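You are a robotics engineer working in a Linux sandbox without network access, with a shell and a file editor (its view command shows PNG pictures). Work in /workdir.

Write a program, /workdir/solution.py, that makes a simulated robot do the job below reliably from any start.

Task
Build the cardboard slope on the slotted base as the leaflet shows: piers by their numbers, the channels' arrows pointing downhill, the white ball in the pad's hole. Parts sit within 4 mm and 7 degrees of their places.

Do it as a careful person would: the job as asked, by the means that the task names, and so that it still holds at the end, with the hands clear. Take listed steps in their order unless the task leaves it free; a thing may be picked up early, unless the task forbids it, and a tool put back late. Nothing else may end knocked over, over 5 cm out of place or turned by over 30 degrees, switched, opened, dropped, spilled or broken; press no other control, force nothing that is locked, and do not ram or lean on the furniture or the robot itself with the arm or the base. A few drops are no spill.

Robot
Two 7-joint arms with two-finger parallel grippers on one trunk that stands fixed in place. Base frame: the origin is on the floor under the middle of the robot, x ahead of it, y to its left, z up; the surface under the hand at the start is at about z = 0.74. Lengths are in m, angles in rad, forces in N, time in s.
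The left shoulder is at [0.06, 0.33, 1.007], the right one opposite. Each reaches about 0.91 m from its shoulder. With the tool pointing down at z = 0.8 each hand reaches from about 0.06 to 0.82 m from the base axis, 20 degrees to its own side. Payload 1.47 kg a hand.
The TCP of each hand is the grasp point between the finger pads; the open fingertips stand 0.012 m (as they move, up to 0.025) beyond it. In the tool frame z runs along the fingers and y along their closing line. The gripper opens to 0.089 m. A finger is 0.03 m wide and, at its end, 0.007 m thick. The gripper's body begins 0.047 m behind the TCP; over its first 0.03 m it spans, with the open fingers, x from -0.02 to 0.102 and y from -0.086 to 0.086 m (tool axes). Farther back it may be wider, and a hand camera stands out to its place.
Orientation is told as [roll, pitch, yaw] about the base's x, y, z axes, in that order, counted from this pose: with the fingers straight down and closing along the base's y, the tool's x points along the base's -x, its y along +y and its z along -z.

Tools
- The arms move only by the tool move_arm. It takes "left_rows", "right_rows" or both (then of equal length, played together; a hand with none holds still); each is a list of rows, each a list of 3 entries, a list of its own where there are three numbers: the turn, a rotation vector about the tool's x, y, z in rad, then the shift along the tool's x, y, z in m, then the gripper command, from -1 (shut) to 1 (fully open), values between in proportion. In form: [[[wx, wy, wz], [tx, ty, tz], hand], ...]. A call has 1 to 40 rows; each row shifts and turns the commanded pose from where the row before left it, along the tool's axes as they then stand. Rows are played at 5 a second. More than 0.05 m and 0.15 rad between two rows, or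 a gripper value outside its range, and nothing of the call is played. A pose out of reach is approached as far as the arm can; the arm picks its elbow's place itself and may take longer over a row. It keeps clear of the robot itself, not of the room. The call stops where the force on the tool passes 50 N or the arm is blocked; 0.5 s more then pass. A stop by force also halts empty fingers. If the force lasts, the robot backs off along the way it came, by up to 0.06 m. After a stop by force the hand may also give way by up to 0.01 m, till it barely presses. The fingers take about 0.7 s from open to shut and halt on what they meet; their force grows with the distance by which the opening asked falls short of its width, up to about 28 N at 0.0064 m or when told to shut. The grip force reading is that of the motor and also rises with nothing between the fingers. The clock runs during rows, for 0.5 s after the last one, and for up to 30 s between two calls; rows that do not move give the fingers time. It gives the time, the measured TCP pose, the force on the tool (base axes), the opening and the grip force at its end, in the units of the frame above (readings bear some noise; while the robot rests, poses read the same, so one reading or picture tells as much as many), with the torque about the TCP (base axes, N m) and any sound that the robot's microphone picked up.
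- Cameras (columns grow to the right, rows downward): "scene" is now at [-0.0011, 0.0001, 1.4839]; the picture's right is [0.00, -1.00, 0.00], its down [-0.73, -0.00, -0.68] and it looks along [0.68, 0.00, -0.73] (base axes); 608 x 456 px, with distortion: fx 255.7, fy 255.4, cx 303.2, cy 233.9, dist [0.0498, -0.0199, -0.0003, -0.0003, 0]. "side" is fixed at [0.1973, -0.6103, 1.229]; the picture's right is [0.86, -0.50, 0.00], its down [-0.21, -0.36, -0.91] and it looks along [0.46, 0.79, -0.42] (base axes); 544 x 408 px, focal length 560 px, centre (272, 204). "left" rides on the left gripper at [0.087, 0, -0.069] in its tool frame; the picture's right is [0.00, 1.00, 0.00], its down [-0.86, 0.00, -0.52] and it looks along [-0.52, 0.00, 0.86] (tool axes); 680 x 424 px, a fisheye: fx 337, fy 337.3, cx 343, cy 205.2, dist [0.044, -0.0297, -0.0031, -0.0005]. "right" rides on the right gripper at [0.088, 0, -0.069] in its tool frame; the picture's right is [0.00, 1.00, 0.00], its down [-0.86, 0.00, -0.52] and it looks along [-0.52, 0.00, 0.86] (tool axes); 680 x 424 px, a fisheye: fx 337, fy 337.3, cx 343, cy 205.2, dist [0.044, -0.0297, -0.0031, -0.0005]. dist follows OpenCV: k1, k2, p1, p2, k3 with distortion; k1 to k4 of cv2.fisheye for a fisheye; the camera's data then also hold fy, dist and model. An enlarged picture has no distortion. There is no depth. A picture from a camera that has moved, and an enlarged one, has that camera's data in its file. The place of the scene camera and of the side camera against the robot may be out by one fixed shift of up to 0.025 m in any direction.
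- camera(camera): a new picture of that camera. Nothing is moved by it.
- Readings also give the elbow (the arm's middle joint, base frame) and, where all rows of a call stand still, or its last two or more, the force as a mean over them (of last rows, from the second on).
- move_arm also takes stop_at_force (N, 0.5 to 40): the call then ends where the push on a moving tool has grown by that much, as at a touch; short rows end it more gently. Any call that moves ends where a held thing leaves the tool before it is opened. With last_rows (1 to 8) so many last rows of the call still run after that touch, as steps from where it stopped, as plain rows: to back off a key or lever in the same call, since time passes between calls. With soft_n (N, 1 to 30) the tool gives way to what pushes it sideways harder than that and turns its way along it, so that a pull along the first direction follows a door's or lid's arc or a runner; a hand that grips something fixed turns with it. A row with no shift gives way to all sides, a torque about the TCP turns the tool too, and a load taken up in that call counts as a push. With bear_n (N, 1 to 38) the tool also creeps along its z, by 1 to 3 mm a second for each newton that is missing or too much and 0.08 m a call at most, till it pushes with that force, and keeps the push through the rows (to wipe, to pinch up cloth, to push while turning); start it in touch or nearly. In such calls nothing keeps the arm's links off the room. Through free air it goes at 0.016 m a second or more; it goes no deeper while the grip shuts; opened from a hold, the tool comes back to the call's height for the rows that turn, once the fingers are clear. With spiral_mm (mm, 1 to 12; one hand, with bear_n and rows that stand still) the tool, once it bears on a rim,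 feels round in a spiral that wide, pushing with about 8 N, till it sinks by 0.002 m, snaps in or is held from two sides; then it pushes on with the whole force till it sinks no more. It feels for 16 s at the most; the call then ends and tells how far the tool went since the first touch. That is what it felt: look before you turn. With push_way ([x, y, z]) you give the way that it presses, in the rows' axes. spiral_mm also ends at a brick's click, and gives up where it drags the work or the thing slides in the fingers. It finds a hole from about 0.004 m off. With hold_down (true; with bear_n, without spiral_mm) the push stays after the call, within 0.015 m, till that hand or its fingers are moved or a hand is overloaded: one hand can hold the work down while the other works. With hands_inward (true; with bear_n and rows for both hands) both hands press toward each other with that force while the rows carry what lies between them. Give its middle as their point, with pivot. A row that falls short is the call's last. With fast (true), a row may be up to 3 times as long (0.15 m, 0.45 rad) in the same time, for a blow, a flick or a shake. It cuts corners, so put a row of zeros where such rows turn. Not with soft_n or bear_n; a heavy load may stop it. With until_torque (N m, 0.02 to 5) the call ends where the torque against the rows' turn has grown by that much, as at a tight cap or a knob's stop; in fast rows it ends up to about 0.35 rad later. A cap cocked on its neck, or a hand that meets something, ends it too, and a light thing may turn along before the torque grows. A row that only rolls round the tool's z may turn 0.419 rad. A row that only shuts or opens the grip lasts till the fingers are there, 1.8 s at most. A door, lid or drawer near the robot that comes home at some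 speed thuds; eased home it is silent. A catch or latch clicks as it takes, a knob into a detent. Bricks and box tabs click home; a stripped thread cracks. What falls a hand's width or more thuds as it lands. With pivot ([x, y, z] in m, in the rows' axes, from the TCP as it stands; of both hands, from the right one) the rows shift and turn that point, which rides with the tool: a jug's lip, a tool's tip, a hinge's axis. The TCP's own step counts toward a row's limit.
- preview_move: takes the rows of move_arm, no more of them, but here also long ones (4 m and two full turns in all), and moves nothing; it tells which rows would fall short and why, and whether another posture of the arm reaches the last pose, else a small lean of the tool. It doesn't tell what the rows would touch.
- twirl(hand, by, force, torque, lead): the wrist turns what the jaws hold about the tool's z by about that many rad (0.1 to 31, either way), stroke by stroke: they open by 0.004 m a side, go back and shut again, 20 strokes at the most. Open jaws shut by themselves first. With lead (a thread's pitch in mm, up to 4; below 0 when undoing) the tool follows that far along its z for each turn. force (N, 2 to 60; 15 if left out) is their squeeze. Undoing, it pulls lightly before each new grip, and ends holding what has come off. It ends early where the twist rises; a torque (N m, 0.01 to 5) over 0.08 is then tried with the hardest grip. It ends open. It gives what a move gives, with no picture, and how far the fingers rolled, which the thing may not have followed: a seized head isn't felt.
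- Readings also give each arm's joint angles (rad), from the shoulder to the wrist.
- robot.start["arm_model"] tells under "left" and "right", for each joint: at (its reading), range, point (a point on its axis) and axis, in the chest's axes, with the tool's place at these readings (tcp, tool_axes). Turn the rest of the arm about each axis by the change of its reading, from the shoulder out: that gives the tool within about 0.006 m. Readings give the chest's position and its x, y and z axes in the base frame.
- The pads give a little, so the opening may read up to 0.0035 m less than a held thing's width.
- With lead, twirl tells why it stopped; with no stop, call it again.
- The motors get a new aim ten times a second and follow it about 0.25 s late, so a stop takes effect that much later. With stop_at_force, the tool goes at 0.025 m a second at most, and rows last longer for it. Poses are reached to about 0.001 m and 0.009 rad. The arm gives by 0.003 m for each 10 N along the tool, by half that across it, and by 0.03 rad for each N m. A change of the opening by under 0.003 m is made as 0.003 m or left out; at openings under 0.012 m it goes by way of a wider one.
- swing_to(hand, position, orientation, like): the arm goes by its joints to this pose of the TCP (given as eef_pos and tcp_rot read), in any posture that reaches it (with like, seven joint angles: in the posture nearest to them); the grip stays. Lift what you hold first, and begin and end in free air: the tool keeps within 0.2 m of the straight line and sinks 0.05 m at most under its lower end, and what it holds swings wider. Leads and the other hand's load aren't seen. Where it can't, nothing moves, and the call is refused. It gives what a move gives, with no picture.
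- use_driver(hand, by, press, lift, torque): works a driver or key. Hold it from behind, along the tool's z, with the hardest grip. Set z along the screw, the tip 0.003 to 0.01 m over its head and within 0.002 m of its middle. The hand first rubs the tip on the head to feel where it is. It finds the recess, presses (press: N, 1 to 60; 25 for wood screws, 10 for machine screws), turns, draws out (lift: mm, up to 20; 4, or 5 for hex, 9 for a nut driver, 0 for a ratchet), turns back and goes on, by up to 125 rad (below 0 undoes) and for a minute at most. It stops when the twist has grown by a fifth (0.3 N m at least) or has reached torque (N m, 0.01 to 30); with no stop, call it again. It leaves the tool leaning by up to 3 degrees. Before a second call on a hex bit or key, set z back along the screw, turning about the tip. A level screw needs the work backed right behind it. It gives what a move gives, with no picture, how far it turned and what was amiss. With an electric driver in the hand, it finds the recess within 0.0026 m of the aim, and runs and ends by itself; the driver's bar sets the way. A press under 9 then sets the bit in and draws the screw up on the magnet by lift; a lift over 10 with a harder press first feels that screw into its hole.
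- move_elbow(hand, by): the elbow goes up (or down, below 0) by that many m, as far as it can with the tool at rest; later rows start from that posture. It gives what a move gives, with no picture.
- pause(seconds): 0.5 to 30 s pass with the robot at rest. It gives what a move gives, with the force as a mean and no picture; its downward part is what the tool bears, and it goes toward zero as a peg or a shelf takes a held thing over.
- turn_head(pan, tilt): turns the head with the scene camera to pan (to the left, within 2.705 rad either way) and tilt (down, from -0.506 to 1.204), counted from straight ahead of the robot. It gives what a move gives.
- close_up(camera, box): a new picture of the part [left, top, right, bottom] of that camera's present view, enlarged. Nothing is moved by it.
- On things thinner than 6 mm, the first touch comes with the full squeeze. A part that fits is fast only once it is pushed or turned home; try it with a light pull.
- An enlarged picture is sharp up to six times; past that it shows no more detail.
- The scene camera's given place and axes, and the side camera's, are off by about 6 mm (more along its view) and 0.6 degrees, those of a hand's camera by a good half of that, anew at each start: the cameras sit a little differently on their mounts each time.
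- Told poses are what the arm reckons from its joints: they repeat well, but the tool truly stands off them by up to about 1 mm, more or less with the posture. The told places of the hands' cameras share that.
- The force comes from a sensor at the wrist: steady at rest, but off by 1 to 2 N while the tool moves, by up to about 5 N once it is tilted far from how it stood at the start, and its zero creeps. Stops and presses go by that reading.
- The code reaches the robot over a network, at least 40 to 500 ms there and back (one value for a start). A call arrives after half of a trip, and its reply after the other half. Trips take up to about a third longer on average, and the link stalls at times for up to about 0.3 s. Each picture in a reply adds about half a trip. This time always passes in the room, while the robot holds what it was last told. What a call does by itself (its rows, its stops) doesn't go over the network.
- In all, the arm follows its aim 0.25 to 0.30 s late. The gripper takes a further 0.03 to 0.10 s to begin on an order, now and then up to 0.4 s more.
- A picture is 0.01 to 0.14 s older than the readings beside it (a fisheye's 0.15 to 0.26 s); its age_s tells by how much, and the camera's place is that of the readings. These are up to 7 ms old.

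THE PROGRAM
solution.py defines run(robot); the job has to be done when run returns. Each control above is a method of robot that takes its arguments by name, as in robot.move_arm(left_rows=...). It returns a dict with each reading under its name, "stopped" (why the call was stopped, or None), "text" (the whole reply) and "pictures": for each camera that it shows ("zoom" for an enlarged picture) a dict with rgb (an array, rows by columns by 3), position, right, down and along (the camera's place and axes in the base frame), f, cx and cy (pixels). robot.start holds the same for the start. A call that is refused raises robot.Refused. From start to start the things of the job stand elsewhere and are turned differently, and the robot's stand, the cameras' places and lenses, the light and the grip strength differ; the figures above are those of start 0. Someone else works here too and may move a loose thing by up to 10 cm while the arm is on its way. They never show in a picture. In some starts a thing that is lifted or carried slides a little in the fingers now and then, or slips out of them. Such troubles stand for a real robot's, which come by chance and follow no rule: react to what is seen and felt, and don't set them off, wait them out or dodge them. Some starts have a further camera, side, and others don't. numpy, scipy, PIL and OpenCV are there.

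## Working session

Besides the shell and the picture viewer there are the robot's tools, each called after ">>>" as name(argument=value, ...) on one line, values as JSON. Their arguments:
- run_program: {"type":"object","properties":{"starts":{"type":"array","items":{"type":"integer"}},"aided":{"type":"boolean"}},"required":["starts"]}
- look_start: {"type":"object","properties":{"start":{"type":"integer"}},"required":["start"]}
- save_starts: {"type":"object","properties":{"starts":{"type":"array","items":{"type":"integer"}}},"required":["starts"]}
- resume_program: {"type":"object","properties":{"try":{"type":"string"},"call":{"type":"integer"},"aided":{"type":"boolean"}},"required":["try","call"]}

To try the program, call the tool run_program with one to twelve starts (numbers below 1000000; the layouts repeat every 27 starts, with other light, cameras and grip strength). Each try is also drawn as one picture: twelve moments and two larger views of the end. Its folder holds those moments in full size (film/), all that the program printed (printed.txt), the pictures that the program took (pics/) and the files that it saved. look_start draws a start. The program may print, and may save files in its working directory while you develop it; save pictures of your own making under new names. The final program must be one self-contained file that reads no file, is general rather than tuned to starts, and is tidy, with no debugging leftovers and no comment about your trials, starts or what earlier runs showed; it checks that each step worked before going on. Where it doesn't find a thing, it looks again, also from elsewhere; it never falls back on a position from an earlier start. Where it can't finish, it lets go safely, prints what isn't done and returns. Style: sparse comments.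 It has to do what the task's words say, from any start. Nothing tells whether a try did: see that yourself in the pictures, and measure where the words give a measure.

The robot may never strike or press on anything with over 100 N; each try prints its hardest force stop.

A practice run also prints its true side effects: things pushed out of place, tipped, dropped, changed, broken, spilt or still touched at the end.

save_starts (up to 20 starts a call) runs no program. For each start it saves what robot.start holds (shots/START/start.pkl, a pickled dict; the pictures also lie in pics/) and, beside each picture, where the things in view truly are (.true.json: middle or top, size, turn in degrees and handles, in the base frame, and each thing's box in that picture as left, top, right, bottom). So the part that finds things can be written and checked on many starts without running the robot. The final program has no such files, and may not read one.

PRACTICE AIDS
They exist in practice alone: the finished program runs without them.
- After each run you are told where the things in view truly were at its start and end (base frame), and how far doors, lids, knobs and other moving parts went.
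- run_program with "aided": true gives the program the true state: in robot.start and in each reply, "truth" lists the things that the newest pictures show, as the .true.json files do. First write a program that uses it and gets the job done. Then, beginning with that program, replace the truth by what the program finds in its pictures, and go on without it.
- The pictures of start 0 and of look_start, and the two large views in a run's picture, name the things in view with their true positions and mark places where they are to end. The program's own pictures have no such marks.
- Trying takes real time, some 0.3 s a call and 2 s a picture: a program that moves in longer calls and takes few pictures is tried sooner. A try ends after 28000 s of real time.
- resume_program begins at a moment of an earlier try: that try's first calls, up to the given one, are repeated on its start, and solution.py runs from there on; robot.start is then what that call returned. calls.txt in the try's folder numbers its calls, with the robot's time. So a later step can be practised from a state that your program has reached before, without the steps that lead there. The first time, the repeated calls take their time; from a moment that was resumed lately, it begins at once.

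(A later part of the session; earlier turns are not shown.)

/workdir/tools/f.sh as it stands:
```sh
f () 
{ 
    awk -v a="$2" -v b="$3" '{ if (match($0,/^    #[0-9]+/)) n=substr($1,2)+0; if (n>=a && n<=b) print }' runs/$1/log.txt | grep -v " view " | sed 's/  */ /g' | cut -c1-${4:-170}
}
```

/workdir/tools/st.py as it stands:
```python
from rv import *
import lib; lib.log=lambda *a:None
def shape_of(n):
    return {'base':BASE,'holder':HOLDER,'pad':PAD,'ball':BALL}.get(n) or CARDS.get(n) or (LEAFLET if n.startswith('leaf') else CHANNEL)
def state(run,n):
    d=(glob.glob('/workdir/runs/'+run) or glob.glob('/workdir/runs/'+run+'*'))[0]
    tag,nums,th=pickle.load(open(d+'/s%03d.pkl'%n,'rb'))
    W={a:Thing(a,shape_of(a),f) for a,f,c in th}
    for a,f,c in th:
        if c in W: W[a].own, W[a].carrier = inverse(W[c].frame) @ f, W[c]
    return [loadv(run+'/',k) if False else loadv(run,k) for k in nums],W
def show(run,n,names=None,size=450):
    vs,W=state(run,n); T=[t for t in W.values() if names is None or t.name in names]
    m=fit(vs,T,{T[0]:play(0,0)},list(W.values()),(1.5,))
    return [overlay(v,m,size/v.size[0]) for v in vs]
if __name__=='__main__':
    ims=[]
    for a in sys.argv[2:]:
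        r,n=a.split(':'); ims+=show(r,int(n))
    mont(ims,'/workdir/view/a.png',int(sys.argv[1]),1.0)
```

```bash
cd /workdir/tools; python tf.py e ../runs/025_start22/f046.pkl; grep -n "fallen\|^==\|SETB\|STUCK" ../runs/025_start22/log.txt | head -20 | cut -c1-220
```

```text
025_s22/f046 pi2 2.3s 0.50 e20 t57/5 far5 alt 0.79 r0.91 t4
47:== pier 1 left cost 0.0 grip [ 0.   0.  88.8] [-180.    0.   90.] open 20 to base [557.6 199.2 746. ] [  0.    0.  -89.7]
69:SETBACK pier 1 the pier 1 slipped from the fingers
80:  fallen pier 1 0.73 [634.5 199.5 784.1] [90.1 -0.1 94. ] vs truth [-0.6  0.2  0. ] {'centre': [0.687, 0.203, 0.784], 'yaw': -86.0, 'tilt': 90, 'foot_top_z': [0.758, 0.81]}
87:  fallen pier 1 0.74 [634.4 199.4 784.1] [90.2  0.  94. ] vs truth [-0.8  0.  -0.1] {'centre': [0.687, 0.203, 0.784], 'yaw': -86.0, 'tilt': 90, 'foot_top_z': [0.758, 0.81]}
88:STUCK pier 1 there is no way to grip the pier 1
89:== pier 2 left cost 0.1 grip [ 0.   0.  72.8] [-180.    0.   90.] open 20 to base [558.1  89.2 746. ] [  0.    0.  -89.7]
108:SETBACK pier 2 the pier 2 slipped from the fingers
121:  fallen pier 2 0.99 [549.   89.1 796.7] [111.5   0.2 -90.2] vs truth [-0.9 -0.7  0.6] {'centre': [0.509, 0.09, 0.78], 'yaw': -90.0, 'tilt': 112, 'foot_top_z': [0.74, 0.821]}
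122:== pier 2 left cost 15.9 grip [ 0.  28.8 48.6] [-180.  -55.  -90.] open 18 to base [558.1  89.2 746. ] [ 0.   0.  90.3]
155:== pier 3 left cost 1.0 grip [ 0.   0.  51.8] [-180.    0.   90.] open 20 to base [556.9  38.9 746.1] [  0.    0.  -89.8]
174:SETBACK pier 3 the pier 3 slipped from the fingers
193:  fallen pier 2 0.5 [558.1  36.2 756.3] [  0.2 -56.9 -89.8] vs truth [ -1.2 -19.9  -9.6] {'centre': [0.559, 0.093, 0.79], 'yaw': 90.0, 'tilt': 5, 'foot_top_z': [0.746, 0.834]}
194:== pier 2 left cost 1.9 grip [ 0.   0.  72.8] [-180.    0.   90.] open 20 to base [558.1  89.2 746. ] [  0.    0.  -89.7]
206:SETBACK pier 2 the fingers missed the pier 2
219:  fallen pier 2 0.49 [558.   36.4 758.7] [ 6.  57.1 97.6] vs truth [ -1.2 -19.6  -7.5] {'centre': [0.559, 0.093, 0.79], 'yaw': 90.0, 'tilt': 4, 'foot_top_z': [0.746, 0.834]}
220:== pier 2 left cost 3.2 grip [ 0.   1.7 72.7] [180. -10. -90.] open 20 to base [558.1  89.2 746. ] [ 0.   0.  90.3]
236:SETBACK pier 2 the fingers missed the pier 2
249:  fallen pier 2 0.51 [558.1  36.3 756.4] [-0.1 56.8 90.3] vs truth [ -1.1 -19.9  -9.5] {'centre': [0.559, 0.093, 0.79], 'yaw': 90.0, 'tilt': 4, 'foot_top_z': [0.746, 0.834]}
250:== pier 2 left cost 3.3 grip [-0.  -1.7 72.7] [180.  10. -90.] open 20 to base [558.1  89.2 746. ] [ 0.   0.  90.3]
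258:SETBACK pier 2 the pier 2 isn't where it was
```

View /workdir/view/a.png

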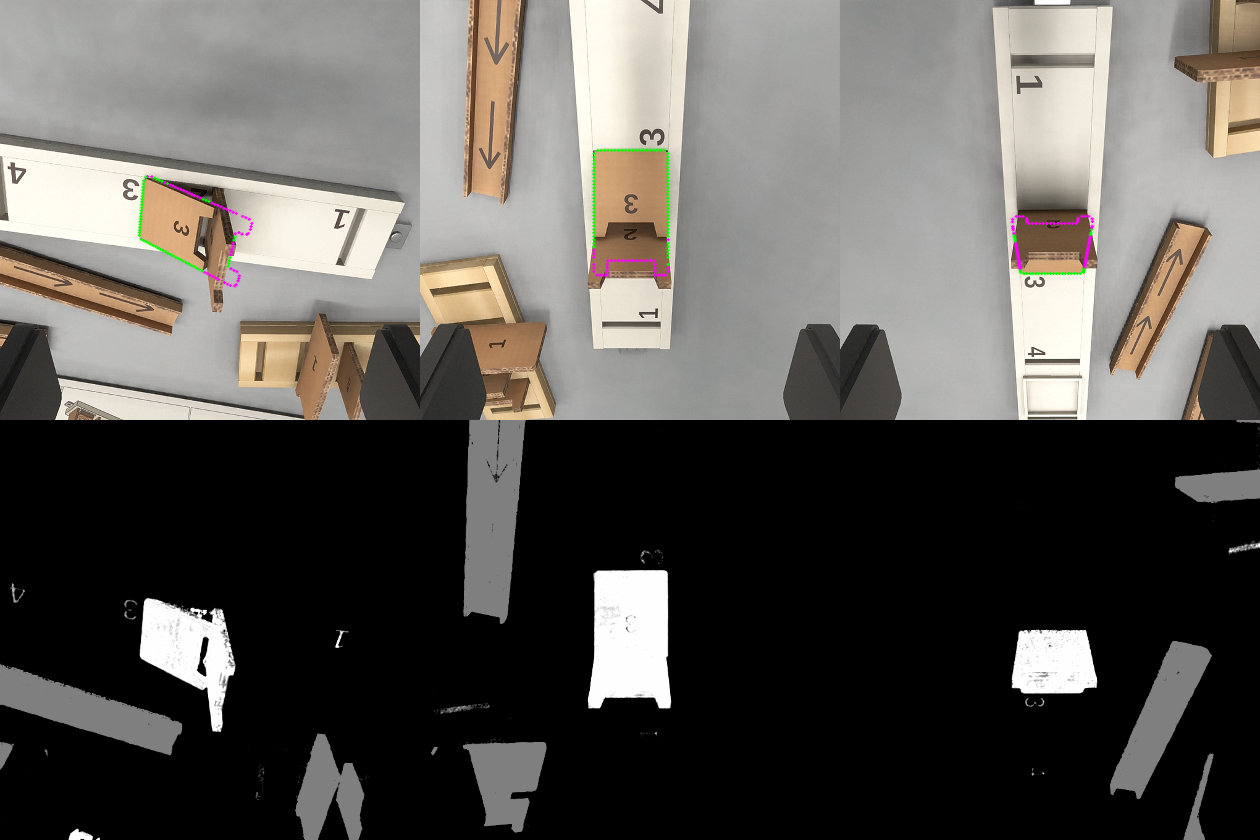

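>>> run_program(starts=[0,1,2,3,4,5], aided=true)

```text
start 0: the program ran to its end; ended at 1114 s after 481 calls; force stops 0; side effects: none; picture: runs/034_start0/film.png
truly, at the start (base frame, m): card pier middle [0.638, 0.217, 0.798], turned -92.0 degrees; card pier middle [0.643, 0.337, 0.79], turned -92.0 degrees; card pier middle [0.637, 0.177, 0.776], turned -92.0 degrees; card pier middle [0.641, 0.297, 0.769], turned -92.0 degrees; card backstop middle [0.64, 0.257, 0.776], turned -92.0 degrees; card channel middle [0.66, -0.055, 0.749], turned -97.0 degrees; card channel middle [0.736, 0.015, 0.749], turned -92.0 degrees; target pad middle [0.654, -0.199, 0.748], turned 31.0 degrees; white ball middle [0.773, -0.197, 0.749], turned -22.0 degrees; pier holder middle [0.64, 0.257, 0.749], turned -92.0 degrees; orange ball middle [0.532, -0.322, 0.755], turned 90.0 degrees; metal spacer middle [0.576, -0.298, 0.76], turned -90.0 degrees
truly, at the end (base frame, m): card pier middle [0.559, 0.3, 0.798], turned -90.0 degrees; card pier middle [0.559, 0.19, 0.79], turned -90.0 degrees; card pier middle [0.559, 0.139, 0.776], turned -90.0 degrees; card pier middle [0.559, 0.029, 0.769], turned -90.0 degrees; card backstop middle [0.559, -0.055, 0.776], turned 90.0 degrees; card channel middle [0.559, 0.082, 0.793], turned -90.0 degrees; card channel middle [0.559, 0.242, 0.836], turned -90.0 degrees; target pad middle [0.558, -0.019, 0.766], turned 90.0 degrees; white ball middle [0.558, -0.019, 0.781], turned -79.0 degrees; metal spacer middle [0.576, -0.298, 0.76], turned -90.0 degrees; metal spacer middle [0.624, -0.298, 0.76], turned -90.0 degrees; orange ball middle [0.532, -0.322, 0.755], turned 90.0 degrees; metal spacer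 middle [0.576, -0.346, 0.76], turned -90.0 degrees; metal spacer middle [0.624, -0.346, 0.76], turned -90.0 degrees; orange ball middle [0.532, -0.37, 0.755], turned 90.0 degrees; metal spacer middle [0.576, -0.394, 0.76], turned -90.0 degrees
Trying again: the pier 1 slipped from the fingers
Trying again: the pier 2 slipped from the fingers
Trying again: the pier 3 slipped from the fingers
Trying again: the pier 4 slipped from the fingers
Trying again: the pad slipped from the fingers
Trying again: the pad slipped from the fingers
Trying again: the backstop slipped from the fingers
Trying again: the lower channel slipped from the fingers
Trying again: the upper channel slipped from the fingers
Trying again: the ball slipped from the fingers
The slope is built.

start 1: the program ran to its end; ended at 1395 s after 643 calls; force stops 0; side effects: none; picture: runs/034_start1/film.png
truly, at the start (base frame, m): card pier middle [0.658, 0.25, 0.798], turned -96.0 degrees; card pier middle [0.67, 0.37, 0.79], turned -96.0 degrees; card pier middle [0.654, 0.211, 0.776], turned -96.0 degrees; card pier middle [0.666, 0.33, 0.769], turned -96.0 degrees; card backstop middle [0.662, 0.29, 0.776], turned -96.0 degrees; card channel middle [0.665, -0.02, 0.749], turned -84.0 degrees; card channel middle [0.735, 0.077, 0.749], turned -92.0 degrees; target pad middle [0.61, -0.171, 0.748], turned -87.0 degrees; white ball middle [0.775, -0.129, 0.749], turned 150.0 degrees; pier holder middle [0.662, 0.29, 0.749], turned -96.0 degrees; metal spacer middle [0.576, -0.298, 0.76], turned -90.0 degrees; orange ball middle [0.532, -0.322, 0.755], turned 90.0 degrees
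truly, at the end (base frame, m): card pier middle [0.559, 0.3, 0.798], turned 90.0 degrees; card pier middle [0.559, 0.19, 0.79], turned 90.0 degrees; card pier middle [0.559, 0.139, 0.776], turned 90.0 degrees; card pier middle [0.559, 0.029, 0.769], turned -90.0 degrees; card backstop middle [0.559, -0.055, 0.776], turned -90.0 degrees; card channel middle [0.56, 0.083, 0.793], turned -90.0 degrees; card channel middle [0.56, 0.244, 0.836], turned -90.0 degrees; target pad middle [0.559, -0.017, 0.766], turned -90.0 degrees; white ball middle [0.958, -0.114, 0.749], turned 58.0 degrees; metal spacer middle [0.576, -0.298, 0.76], turned -90.0 degrees; metal spacer middle [0.624, -0.298, 0.76], turned -90.0 degrees; orange ball middle [0.532, -0.322, 0.755], turned 90.0 degrees; metal spacer middle [0.576, -0.346, 0.76], turned -90.0 degrees; metal spacer middle [0.624, -0.346, 0.76], turned -90.0 degrees; orange ball middle [0.532, -0.37, 0.755], turned 90.0 degrees; metal spacer middle [0.576, -0.394, 0.76], turned -90.0 degrees
Trying again: the pier 1 slipped from the fingers
Trying again: the right arm fell short
Trying again: the right arm fell short
Trying again: the pier 2 slipped from the fingers
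Trying again: the pier 3 slipped from the fingers
Trying again: the pier 3 slipped from the fingers
Trying again: the pier 4 slipped from the fingers
Trying again: the pad isn't where it was
Trying again: the pad slipped from the fingers
Trying again: the backstop slipped from the fingers
Trying again: the lower channel slipped from the fingers
Trying again: the upper channel slipped from the fingers
Trying again: the ball slipped from the fingers
The slope is built.

start 2: the program ran to its end; ended at 1448 s after 739 calls; force stops 0; side effects: none; picture: runs/034_start2/film.png
truly, at the start (base frame, m): card pier middle [0.671, 0.213, 0.798], turned -74.0 degrees; card pier middle [0.638, 0.328, 0.79], turned -74.0 degrees; card pier middle [0.682, 0.175, 0.776], turned -74.0 degrees; card pier middle [0.649, 0.29, 0.769], turned -74.0 degrees; card backstop middle [0.66, 0.251, 0.776], turned -74.0 degrees; card channel middle [0.636, -0.175, 0.749], turned -94.0 degrees; card channel middle [0.717, 0.044, 0.749], turned -120.0 degrees; target pad middle [0.555, -0.276, 0.748], turned 131.0 degrees; white ball middle [0.74, -0.166, 0.749], turned -165.0 degrees; pier holder middle [0.66, 0.251, 0.749], turned -74.0 degrees; metal spacer middle [0.576, -0.398, 0.76], turned -90.0 degrees; orange ball middle [0.532, -0.422, 0.755], turned 90.0 degrees; metal spacer middle [0.624, -0.398, 0.76], turned -90.0 degrees; ball rest middle [0.724, -0.265, 0.745], turned -90.0 degrees; metal spacer middle [0.576, -0.446, 0.76], turned -90.0 degrees; orange ball middle [0.532, -0.47, 0.755], turned 90.0 degrees
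truly, at the end (base frame, m): card pier middle [0.559, 0.2, 0.798], turned -90.0 degrees; card pier middle [0.559, 0.09, 0.79], turned -90.0 degrees; card pier middle [0.559, 0.039, 0.776], turned -90.0 degrees; card pier middle [0.559, -0.07, 0.769], turned -90.0 degrees; card backstop middle [0.559, -0.155, 0.776], turned -90.0 degrees; card channel middle [0.56, -0.017, 0.793], turned -90.0 degrees; card channel middle [0.559, 0.144, 0.836], turned -90.0 degrees; target pad middle [0.559, -0.118, 0.766], turned 90.0 degrees; white ball middle [0.559, -0.118, 0.781], turned -64.0 degrees; metal spacer middle [0.576, -0.398, 0.76], turned -90.0 degrees; metal spacer middle [0.624, -0.398, 0.76], turned -90.0 degrees; orange ball middle [0.532, -0.422, 0.755], turned 90.0 degrees; metal spacer middle [0.576, -0.446, 0.76], turned -90.0 degrees; metal spacer middle [0.624, -0.446, 0.76], turned -90.0 degrees; orange ball middle [0.532, -0.47, 0.755], turned 90.0 degrees; metal spacer middle [0.576, -0.494, 0.76], turned -90.0 degrees
Trying again: the pier 1 slipped from the fingers
Trying again: the pier 2 slipped from the fingers
Trying again: the fingers missed the pier 2
Trying again: the fingers missed the pier 2
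Trying again: the fingers missed the pier 2
Trying again: the fingers missed the pier 2
Trying again: the fingers missed the pier 2
Trying again: the fingers missed the pier 2
Trying again: the fingers missed the pier 2
Trying again: the pier 3 slipped from the fingers
Trying again: the pier 4 slipped from the fingers
Trying again: the pad slipped from the fingers
Trying again: the pad isn't where it was
Trying again: the backstop slipped from the fingers
solution.py:1875: UserWarning: Gimbal lock detected. Setting third angle to zero since it is not possible to uniquely determine all angles.
  self.transfer(plan, failed)
Trying again: the backstop won't go in
Trying again: the lower channel slipped from the fingers
Trying again: the upper channel slipped from the fingers
Trying again: the ball slipped from the fingers
The slope is built.

start 3: the program ran to its end; ended at 1051 s after 521 calls; force stops 0; side effects: slope ball on the floor; picture: runs/034_start3/film.png
truly, at the start (base frame, m): card pier middle [0.68, 0.157, 0.798], turned -96.0 degrees; card pier middle [0.693, 0.276, 0.79], turned -96.0 degrees; card pier middle [0.676, 0.117, 0.776], turned -96.0 degrees; card pier middle [0.689, 0.236, 0.769], turned -96.0 degrees; card backstop middle [0.684, 0.196, 0.776], turned -96.0 degrees; card channel middle [0.634, -0.033, 0.749], turned 90.0 degrees; card channel middle [0.714, -0.054, 0.749], turned -90.0 degrees; target pad middle [0.636, -0.243, 0.748], turned -99.0 degrees; white ball middle [0.785, -0.21, 0.749], turned -22.0 degrees; metal spacer middle [0.576, -0.398, 0.76], turned -90.0 degrees; orange ball middle [0.532, -0.422, 0.755], turned 90.0 degrees; metal spacer middle [0.624, -0.398, 0.76], turned -90.0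 degrees; ball rest middle [0.724, -0.265, 0.745], turned -90.0 degrees; metal spacer middle [0.576, -0.446, 0.76], turned -90.0 degrees; orange ball middle [0.532, -0.47, 0.755], turned 90.0 degrees; metal spacer middle [0.624, -0.446, 0.76], turned -90.0 degrees
truly, at the end (base frame, m): card pier middle [0.559, 0.199, 0.798], turned 90.0 degrees; card pier middle [0.559, 0.089, 0.79], turned -90.0 degrees; card pier middle [0.559, 0.04, 0.776], turned -90.0 degrees; card pier middle [0.559, -0.07, 0.769], turned -90.0 degrees; card backstop middle [0.559, -0.155, 0.776], turned -90.0 degrees; card channel middle [0.634, -0.033, 0.749], turned 92.0 degrees; card channel middle [0.559, 0.14, 0.836], turned -90.0 degrees; target pad middle [0.559, -0.117, 0.766], turned -90.0 degrees; white ball middle [0.138, 0.029, 0.009], turned 95.0 degrees; metal spacer middle [0.576, -0.398, 0.76], turned -90.0 degrees; metal spacer middle [0.624, -0.398, 0.76], turned -90.0 degrees; orange ball middle [0.532, -0.422, 0.755], turned 90.0 degrees; metal spacer middle [0.576, -0.446, 0.76], turned -90.0 degrees; metal spacer middle [0.624, -0.446, 0.76], turned -90.0 degrees; orange ball middle [0.532, -0.47, 0.755], turned 90.0 degrees; metal spacer middle [0.576, -0.494, 0.76], turned -90.0 degrees
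Trying again: the pier 1 slipped from the fingers
Trying again: the pier 2 slipped from the fingers
Trying again: the pier 3 slipped from the fingers
Trying again: the pier 3 slipped from the fingers
Trying again: the pier 4 slipped from the fingers
Trying again: the pad slipped from the fingers
Trying again: the backstop slipped from the fingers
Trying again: the lower channel slipped from the fingers
Trying again: the upper channel isn't where it was
Trying again: the upper channel slipped from the fingers
Trying again: the ball slipped from the fingers
The slope is built.

start 4: the program ran to its end; ended at 989 s after 547 calls; force stops 0; side effects: none; picture: runs/034_start4/film.png
truly, at the start (base frame, m): card pier middle [0.717, 0.077, 0.798], turned -88.0 degrees; card pier middle [0.713, 0.197, 0.79], turned -88.0 degrees; card pier middle [0.718, 0.037, 0.776], turned -88.0 degrees; card pier middle [0.714, 0.157, 0.769], turned -88.0 degrees; card backstop middle [0.715, 0.117, 0.776], turned -88.0 degrees; card channel middle [0.659, -0.107, 0.749], turned -84.0 degrees; card channel middle [0.729, -0.141, 0.749], turned -91.0 degrees; target pad middle [0.616, -0.371, 0.748], turned 49.0 degrees; white ball middle [0.832, -0.322, 0.749], turned -143.0 degrees; ball rest middle [0.724, -0.315, 0.745], turned -90.0 degrees; metal spacer middle [0.576, -0.448, 0.76], turned -90.0 degrees; metal spacer middle [0.624, -0.448, 0.76], turned -90.0 degrees; orange ball middle [0.532, -0.472, 0.755], turned 90.0 degrees; catch dish middle [0.714, -0.435, 0.748], turned -90.0 degrees; metal spacer middle [0.576, -0.496, 0.76], turned -90.0 degrees; metal spacer middle [0.624, -0.496, 0.76], turned -90.0 degrees
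truly, at the end (base frame, m): card pier middle [0.559, 0.15, 0.798], turned 90.0 degrees; card pier middle [0.559, 0.04, 0.79], turned -90.0 degrees; card pier middle [0.559, -0.01, 0.776], turned -90.0 degrees; card pier middle [0.56, -0.12, 0.769], turned -90.0 degrees; card backstop middle [0.559, -0.205, 0.776], turned -90.0 degrees; card channel middle [0.559, 0.094, 0.836], turned -90.0 degrees; card channel middle [0.56, -0.066, 0.793], turned -89.0 degrees; target pad middle [0.559, -0.168, 0.766], turned 90.0 degrees; white ball middle [0.559, -0.168, 0.781], turned 112.0 degrees; metal spacer middle [0.576, -0.448, 0.76], turned -90.0 degrees; metal spacer middle [0.624, -0.448, 0.76], turned -90.0 degrees; orange ball middle [0.532, -0.472, 0.755], turned 90.0 degrees; metal spacer middle [0.576, -0.496, 0.76], turned -90.0 degrees; metal spacer middle [0.624, -0.496, 0.76], turned -90.0 degrees; orange ball middle [0.532, -0.52, 0.755], turned 90.0 degrees; metal spacer middle [0.576, -0.544, 0.76], turned -90.0 degrees
Trying again: the pier 1 slipped from the fingers
Trying again: the pier 2 slipped from the fingers
Trying again: the left arm fell short
solution.py:1875: UserWarning: Gimbal lock detected. Setting third angle to zero since it is not possible to uniquely determine all angles.
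  self.transfer(plan, failed)
Trying again: the pier 3 slipped from the fingers
Trying again: the pier 4 slipped from the fingers
Trying again: the pad slipped from the fingers
Trying again: the pad isn't where it was
Trying again: the backstop slipped from the fingers
Trying again: the lower channel slipped from the fingers
Trying again: the upper channel slipped from the fingers
Trying again: the ball slipped from the fingers
The slope is built.

start 5: the program ran to its end; ended at 1398 s after 647 calls; force stops 0; side effects: none; picture: runs/034_start5/film.png
truly, at the start (base frame, m): card pier middle [0.67, 0.253, 0.798], turned -99.0 degrees; card pier middle [0.689, 0.372, 0.79], turned -99.0 degrees; card pier middle [0.664, 0.214, 0.776], turned -99.0 degrees; card pier middle [0.683, 0.332, 0.769], turned -99.0 degrees; card backstop middle [0.677, 0.293, 0.776], turned -99.0 degrees; card channel middle [0.647, -0.129, 0.749], turned -108.0 degrees; card channel middle [0.724, -0.068, 0.749], turned 94.0 degrees; target pad middle [0.534, -0.26, 0.748], turned -160.0 degrees; white ball middle [0.81, -0.191, 0.749], turned -112.0 degrees; metal spacer middle [0.576, -0.348, 0.76], turned -90.0 degrees; orange ball middle [0.532, -0.372, 0.755], turned 90.0 degrees; pier holder middle [0.677, 0.293, 0.749], turned -99.0 degrees; metal spacer middle [0.624, -0.348, 0.76], turned -90.0 degrees; metal spacer middle [0.576, -0.396, 0.76], turned -90.0 degrees; orange ball middle [0.532, -0.42, 0.755], turned 90.0 degrees; metal spacer middle [0.624, -0.396, 0.76], turned -90.0 degrees
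truly, at the end (base frame, m): card pier middle [0.559, 0.25, 0.798], turned 90.0 degrees; card pier middle [0.559, 0.14, 0.79], turned -90.0 degrees; card pier middle [0.559, 0.09, 0.776], turned -90.0 degrees; card pier middle [0.559, -0.02, 0.769], turned -90.0 degrees; card backstop middle [0.56, -0.105, 0.776], turned -90.0 degrees; card channel middle [0.558, 0.195, 0.836], turned -90.0 degrees; card channel middle [0.559, 0.035, 0.793], turned -90.0 degrees; target pad middle [0.559, -0.067, 0.766], turned 180.0 degrees; white ball middle [0.559, -0.067, 0.781], turned 176.0 degrees; metal spacer middle [0.576, -0.348, 0.76], turned -90.0 degrees; metal spacer middle [0.624, -0.348, 0.76], turned -90.0 degrees; orange ball middle [0.532, -0.372, 0.755], turned 90.0 degrees; metal spacer middle [0.576, -0.396, 0.76], turned -90.0 degrees; metal spacer middle [0.624, -0.396, 0.76], turned -90.0 degrees; orange ball middle [0.532, -0.42, 0.755], turned 90.0 degrees; metal spacer middle [0.576, -0.444, 0.76], turned -90.0 degrees
Trying again: the pier 1 slipped from the fingers
Trying again: the pier 2 slipped from the fingers
solution.py:1875: UserWarning: Gimbal lock detected. Setting third angle to zero since it is not possible to uniquely determine all angles.
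  self.transfer(plan, failed)
Trying again: the pier 3 slipped from the fingers
Trying again: the pier 4 slipped from the fingers
Trying again: the pad slipped from the fingers
Trying again: the backstop slipped from the fingers
Trying again: the fingers missed the backstop
Trying again: the fingers missed the backstop
Trying again: the fingers missed the backstop
Trying again: the lower channel slipped from the fingers
Trying again: the upper channel slipped from the fingers
Trying again: the ball slipped from the fingers
The slope is built.
```

```bash
cd /workdir && python tools/brief.py 034 | sed 's/\[#[0-9]* NOTE tilt[^]]*\]//g; s/  */ /g' | cut -c1-520
```

```text
034_start0: P1:L
 DROP2 [#42 slip] {f019 0.98 e2 t0 z798} P1:L~ P2:L
 DROP2 [#87 slip] {f035 0.96 e2 t0 z790} P2:L~ P3:L
 DROP8 [#134 slip] {f051 0.97 e2 t0 z776} P4:L
 DROP10 [#155 slip] {f057 0.99 e1 t0 z781} P4:L pad:R
 DROP11 [#201 slip] {f072 0.99 e1 t5 z768} pad:R [#223 slip] {f079 0.99 e2 t5 z768} pad:R~ B:L
 DROP7 [#269 slip] {f091 0.99 e2 t90 z766} B:L57>t {f097 0.98 e2 t90 z743} B:R20~ lo:R
 DROP4 [#354 slip] lo:R up:L25
 DROP9 [#396 slip] {f131 0.93 e2 t9 z760} up:L ball:R
 DROP0 [#447 slip] ball:R [#466 poor ball 0.65] #477 1111s
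034_start1: P1:L
 DROP7 [#41 slip] {f019 1.0 e1 t103 z777} P1:R18 [#64 short] [#68 the right arm fell short] {f025 1.0 e0 t105 z778} P1:R18 [#93 short] [#97 the right arm fell short] {f031 0.96 e1 t105 z758} P1:R24 P2:L
 DROP5 [#147 slip] {f045 0.98 e0 t90 z784} P2:L58>t {f051 0.93 e1 t90 z743} P2:L20 P3:L
 DROP4 [#220 slip] {f065 0.96 e1 t90 z743} P3:L61>t {f071 0.96 e1 t90 z743} P3:R21 [#264 slip] {f077 0.96 e1 t90 z743} P3:L21 P4:L
 DROP17 [#312 slip] {f091 0.89 e0 t0 z769} pad:R [#328 gone] pad:R
 DROP5 [#346 slip] pad:R~ B:L
 DROP3 [#387 slip] {f111 0.99 e1 t0 z776} B:L~ lo:R
 DROP4 [#450 slip] {f132 0.99 e1 t90 z755} lo:L33>t lo:L up:L
 DROP5 [#520 slip] {f152 0.99 e2 t90 z755} up:L34>t {f162 0.97 e1 t90 z755} up:R33>t up:L ball:R
 DROP17 [#632 slip] [#635 STUCK there is no way to grip] #639 1394s
034_start2: P1:L
 DROP2 [#44 slip] {f019 0.92 e1 t12 z802} P1:L~ P2:L
 DROP9 [#94 slip] {f035 0.87 e1 t25 z799} P2:L16 [#115 missed] {f041 0.84 e1 t21 z800} P2:L14 [#136 missed] {f047 0.87 e2 t17 z801} P2:L [#156 missed] {f053 0.88 e2 t17 z801} P2:L [#177 missed] {f059 0.84 e2 t18 z801} P2:L [#200 missed] {f065 0.86 e1 t15 z801} P2:L [#221 missed] {f071 0.86 e1 t12 z802} P2:L [#242 missed] {f077 0.96 e2 t0 z802} P2:R20~ P3:L
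 DROP2 [#297 slip] {f093 0.91 e1 t9 z776} P3:L P4:L
 DROP16 [#341 slip] {f107 0.89 e1 t12 z773} P4:R pad:R
 DROP4 [#385 slip] pad:R [#396 gone] pad:R B:L
 DROP11 [#435 slip] {f134 0.98 e1 t90 z743} B:L53>t B:R20~~~ [#515 won't go in] {f160 0.98 e2 t90 z743} B:R20~ lo:R
 DROP7 [#575 slip] {f180 0.99 e1 t180 z749} lo:L71>t lo:R32>t lo:R up:R
 DROP3 [#665 slip] up:R ball:R
 DROP13 [#710 slip] ball:R #735 1448s
034_start3: P1:L
 DROP5 [#46 slip] {f021 0.94 e0 t90 z784} P1:R~ P2:L
 DROP4 [#101 slip] {f037 0.94 e1 t0 z802} P2:L~ P3:L
 DROP0 [#150 slip] {f053 0.91 e1 t12 z781} P3:L [#172 slip] {f059 0.91 e1 t16 z782} P3:L P4:L
 DROP18 [#219 slip] {f073 0.9 e0 t0 z769} pad:R
 DROP7 [#239 slip] {f080 1.0 e1 t0 z770} pad:R~ B:L
 DROP12 [#284 slip] {f092 0.97 e1 t1 z789} B:R~ lo:R
 DROP6 [#341 slip] {f112 0.05 e6 t35 z764} {f115 0.0 e74} {f118 0.0 e72} [#387 STUCK can't be found] up:R [#396 gone] {f134 0.84 e0 t35 z764} up:R30
 DROP1 [#429 slip] {f145 0.86 e0 t35 z764} up:R31 ball:R
 DROP17 [#480 slip] [#511 STUCK can't be found] #517 1050s
034_start4: P1:L
 DROP11 [#43 slip] {f019 0.97 e1 t104 z778} P1:R~ P2:L
 DROP10 [#96 slip] [#97 the left arm fell short] {f035 0.98 e1 t90 z761} P2:R54>t P2:R20~ P3:L
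 DROP2 [#161 slip] {f053 0.88 e2 t12 z781} P3:L P4:L
 DROP11 [#208 slip] {f067 0.94 e1 t0 z781} P4:R~ [#239 poor pier 4 0.69] pad:R
 DROP7 [#257 slip] pad:R [#265 gone] pad:R B:L
 DROP15 [#301 slip] {f096 0.97 e1 t60 z782} B:R [#341 NOTE review pier 1 0.94 [ 1.2 -0.2 1. ] [-0.3 5.2 -0.3] top 6.0 vs truth [-0.5 -3.7 0.2]] P1:L lo:R
 DROP12 [#387 slip] {f127 0.95 e0 t11 z795} lo:R up:R
 DROP2 [#439 slip] {f143 0.99 e0 t90 z755} up:R32>t up:R ball:R
 DROP1 [#513 slip] ball:R #543 988s
034_start5: P1:L
 DROP6 [#42 slip] {f019 0.98 e2 t105 z779} {f022 0.97 e2 t105 z779} P1:R~ P2:L
 DROP11 [#100 slip] {f038 0.99 e1 t90 z761} P2:L54>t P2:L20 P3:L
 DROP7 [#159 slip] {f054 0.95 e1 t0 z788} P3:L ~ P4:L
 DROP1 [#220 slip] {f074 0.92 e1 t0 z781} P4:L pad:R
 DROP7 [#268 slip] {f089 1.0 e0 t23 z757} pad:R~ B:L
 DROP13 [#316 slip] {f101 0.99 e1 t90 z743} B:L53>t B:R20 [#356 missed] {f109 0.98 e1 t90 z743} B:R20 [#381 missed] {f115 0.99 e0 t90 z743} B:R20 [#405 missed] {f121 0.98 e1 t90 z743} B:R20 [#444 NOTE review pier 1 0.94 [ 2.6 -0.1 0.5] [-0.3 4.2 -1.1] top 6.4 vs truth [-1.1 -0.2 -0.5]] P1:L lo:R
 DROP19 [#487 slip] {f152 0.88 e1 t32 z772} lo:R up:R
 DROP7 [#536 slip] {f168 0.97 e1 t72 z755} up:L35>t up:L ball:R
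 DROP5 [#613 slip] ball:R #643 1395s
```

```bash
cd /workdir && ls start0 start0/pics shots 2>/dev/null | head -40; cat start0/pics/000_scene.true.json 2>/dev/null | head -c 2500
```

```text
shots:
0
1
10
11
12
13
14
15
16
17
18
19
2
20
21
22
23
24
25
26
3
4
5
6
7
8
9

start0:
pics

start0/pics:
000_left.json
000_left.png
000_right.json
000_right.png
000_scene.json
000_scene.png
000_side.json
```

View /workdir/runs/034_start3/film.png

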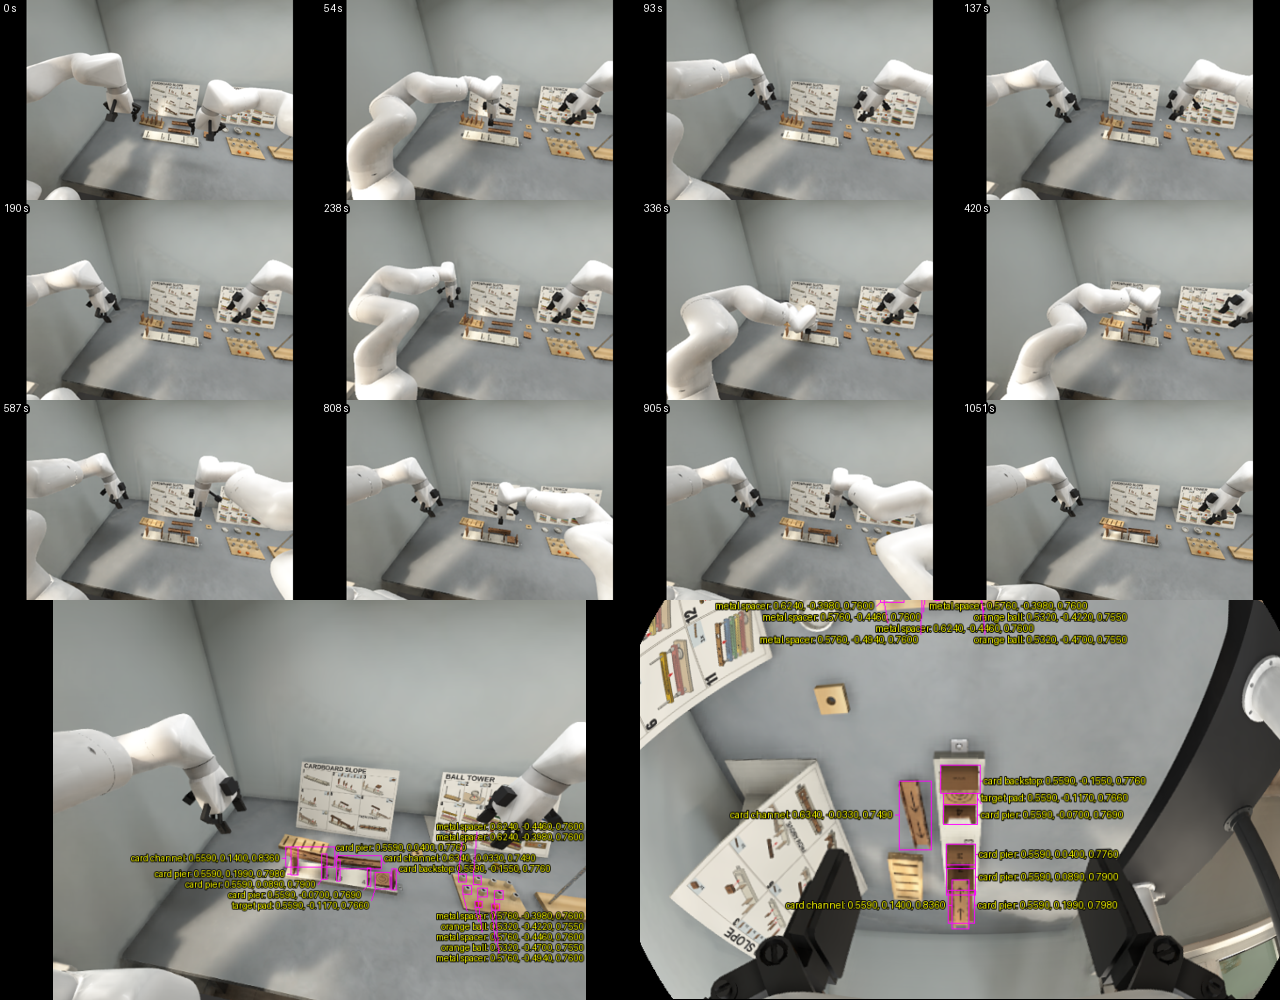

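```bash
cd /workdir && source tools/f.sh; f 034_start3 336 390 170 | grep -v "^ #.*s [lr] " ; f 034_start3 455 475 170;  grep "review" runs/034_start3/log.txt | tail -7 | cut -c1-150; cd tools; python tf.py e ../runs/034_start3/f112.pkl
```

```text
 confirm lower channel 1.0 [0.3 0.2 0.7] [0.2 0. 0.1] vs truth [ 0.2 -0.6 1.7]
 at grip [-0.7 -0.6 1. ] [0.3 0.1 0.5] 
NOTE test drop lower channel 6 13
 TEXT heard: thud
SETBACK lower channel the lower channel slipped from the fingers
FIND lower channel [636. -34. 883.]
NOTE unwind right [-0.11 0.37 0.57 1.93 0.28 0.74 -1.34]
 fallen lower channel 0.05 [628.8 -39.8 770.4] [168.5 0.1 90.3] vs truth [ 0.7 -5.8 -2.9] {'centre': [0.63, -0.034, 0.764], 'yaw': -90.0, 'tilt': 35, 'foot_top_z': [0.748
NOTE unwind right [ 0.85 0.63 -0.69 1.29 0.4 1.35 1.74]
 fallen lower channel 0.0 [546.3 -16.7 795.7] [90. -8.1 89.6] vs truth [-74.2 17.2 31.7] {'centre': [0.63, -0.034, 0.764], 'yaw': -90.0, 'tilt': 35, 'foot_top_z': [0.748,
 fallen lower channel 0.0 [558.4 -18. 808.2] [180. 8.3 -89.7] vs truth [-71.6 17.4 34.8] {'centre': [0.63, -0.034, 0.764], 'yaw': -90.0, 'tilt': 35, 'foot_top_z': [0.748,
seek lower channel 0.31 [652.7 155.1 740. ] [ 0. -0. 83.6]
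 confirm lower channel 0.15 [ 0. -1.1 0. ] [ 0. -0. -0.] vs truth [ 20.8 188. 0.5]
seek lower channel 0.47 [662.4 210.4 740. ] [-0. 0. 83.5]
 confirm lower channel 0.29 [1.2 0.5 0. ] [-0. 0. -0.1] vs truth [ 29. 244.6 0.5]
NOTE unwind left [ 0.86 0.04 -0.61 1.7 -0. 1.33 -2.79]
STUCK lower channel the lower channel can't be found
 confirm upper channel 0.89 [0.2 0.1 1.1] [-0. 0.3 0.1] vs truth [ 1.5 -0.4 1.7]
 #456 926s r [652.4 -59.7 824.4] y-90.8 l[16.3 16.9] w40.1/0 F[0.9 0.2 0. ] e-0.27 J[ 0.2 1. 0.3 1. 0.1 1.4 -1.3] 
 #457 929s r [642.3 -60.2 791.4] y-90.8 l[16.3 16.9] w40.1/0 F[0.7 0.5 0. ] e-0.28 J[ 0.2 1. 0.3 1.1 0.1 1.3 -1.3] {'stop_at_force': 5} 
 at grip [ 0. 0. -0.1] [-0.1 -0.1 -0.2] 
 #458 930s r [642.3 -60.2 791.3] y-90.8 l[16.3 16.9] w31.9/20 F[ 0.8 0.4 -0.1] e-0.28 J[ 0.2 1. 0.3 1.1 0.1 1.3 -1.3] 
 #459 932s r [642. -59.2 809.8] y-90.8 l[16.3 16.9] w31.9/21 F[0.7 0.2 0.1] e-0.28 J[ 0.2 1. 0.3 1.1 0.1 1.3 -1.3] 
 #460 935s r [549.8 120. 885.4] y-88.4 l[ 24.4 -18. ] w31.9/21 F[ 0.7 0.2 -0.4] e-0.23 J[ 0.5 0.5 0.2 1.9 0. 0.3 -0.9] 
 inspect upper channel base 0.95 [2.1 1. 0.4] [ 0. 0. -0.1] part 0.99 [ 0.6 0.8 -0.1] [ 2.4 -0.7 0.5] dev [-6.6 -1.3 25.2] [ 2.7 -0.5 0.6] vs truth [-0.4 -1. 1.1]
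 #462 937s r [551.6 118.3 874.4] y-89.0 l[ 24.9 -15.9] w31.9/20 F[ 0.7 0.6 -0.1] e-0.23 J[ 0.5 0.5 0.3 1.9 0.1 0.3 -1. ] {'stop_at_force': 5} 
 inspect upper channel base 0.98 [2.1 1.4 0.1] [ 0. 0. -0.] part 0.99 [ 0.1 0.3 -0. ] [ 1.1 0.1 -0. ] dev [-3.5 -0.5 14.8] [1.5 0.3 0.2] vs truth [-0.4 -0.6 1. ]
 #464 939s r [552.3 117.3 872.6] y-89.2 l[ 24.6 -14.3] w31.9/21 F[0.5 0.5 0. ] e-0.23 J[ 0.4 0.5 0.3 1.8 0.1 0.3 -1. ] 
 ready [-2.1 -0.5 12.9] [-0.1 -0. 0.1]
 #465 943s r [553.7 117.2 860.1] y-89.4 l[ 24.6 -14.4] w31.9/17 F[0.7 0.5 0.7] e-0.23 J[ 0.4 0.5 0.3 1.8 0.1 0.3 -1. ] {'stop_at_force': 4} stopped in row 17 (right hand)
 down [-0.2 0.9 0.5] [-0.1 -0. -0. ]
 #466 944s r [553.6 116.9 859.9] y-89.4 l[ 24.6 -14.5] w42.0/0 F[ 0.8 0.4 -0.2] e-0.23 J[ 0.4 0.5 0.3 1.8 0.1 0.3 -1. ] 
 #467 946s r [544.2 116.4 895.9] y-89.4 l[ 24.5 -14.2] w42.0/0 F[ 0.9 0. -0.1] e-0.24 J[ 0.4 0.5 0.3 1.9 0.1 0.4 -1. ] 
 inspect upper channel base 0.96 [ 1.7 0.9 -0.4] [ 0. 0. -0.] part 0.98 [2.7 1.2 1.9] [1.7 0.4 0.3] dev [2.8 0.9 1.9] [1.7 0.4 0.3] vs truth [ 0.6 -0.5 0.8]
== ball right cost 4.8 grip [-4.1 -0.7 19.6] [180. -12. 10.] open 33 to base [ 559.7 -119.4 780.5] [-2.1 11.8 80. ]
 #469 948s l [ 551. 260. 1050.4] y-90.0 l[-14.8 0. ] w88.3/0 F[-0.2 0.1 0.6] e0.33 J[ 0.2 0. -0.1 1.8 0.3 1.3 1.5] 
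 #470 949s r [544.6 116.3 900.6] y-89.4 l[ 24.5 -14.1] w42.0/0 F[0.8 0.4 0. ] e-0.24 J[ 0.4 0.4 0.3 1.9 0.1 0.4 -1. ] 
 #471 953s r [ 784.8 -207.6 894.8] y-169.6 l[ 2.2 -12. ] w32.9/0 F[0.8 0.6 0.1] e-0.28 J[ 0.2 0.9 -0.1 1. 0.1 1. -0.1] 
 confirm ball 1.0 [-2.8 -1.1 0. ] [0. 0. 0.] vs truth [-0.4 0.4 0.5]
 #473 958s r [ 782.5 -208. 792.8] y-169.6 l[ 2.2 -12. ] w32.9/0 F[ 0.8 0.3 -0.1] e-0.27 J[ 0.2 1. -0.1 1.1 0.1 0.8 -0.1] {'stop_at_force': 6} 
 confirm ball 1.0 [-0.9 -0.7 0. ] [0. 0. 0.] vs truth [-1.3 -0.3 0.5]
 #475 960s r [ 779.7 -211. 792.5] y-169.6 l[ 2.2 -12.1] w32.9/0 F[ 0.7 0.4 -0.2] e-0.27 J[ 0.2 1. -0.1 1.2 0.1 0.8 -0.1] 
  review pad 1.00 [ 0.2 -0.1  0.1] [-0.  -0.1  0. ] top 0.2 vs truth [ 0.6 -2.4 -0.4]
  review upper channel 0.95 [ 0.7  0.2 -0.2] [ 1.5 -0.2  0.3] top 0.7 vs truth [-0.2  1.9 -0.9]
  review pier 1 0.99 [ 1.5  0.3 -0.1] [-0.7  1.9 -1.3] top 3.3 vs truth [-0.2  0.5 -0.5]
  review pier 2 0.95 [ 2.   0.2 -0.2] [-0.4 -0.7 -0.6] top 1.6 vs truth [-0.3  1.2 -0.6]
  review pier 3 0.91 [ 1.6 -0.5 -0.1] [-0.1  0.6 -2.8] top 2.0 vs truth [ 0.6  0.2 -0.1]
  review pier 4 0.94 [ 0.6  0.3 -0.3] [ 0.4 -1.9  0.1] top 0.4 vs truth [ 0.8 -2.  -1.3]
  review backstop 0.96 [-0.5  0.1 -0.1] [-0.2  0.2 -0.1] top 0.4 vs truth [ 0.7 -2.2 -0.5]
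034_s3/f112 lol 6.5s 0.05 e6 t169/35 far6 alt 0.01 r0.11 t4
```

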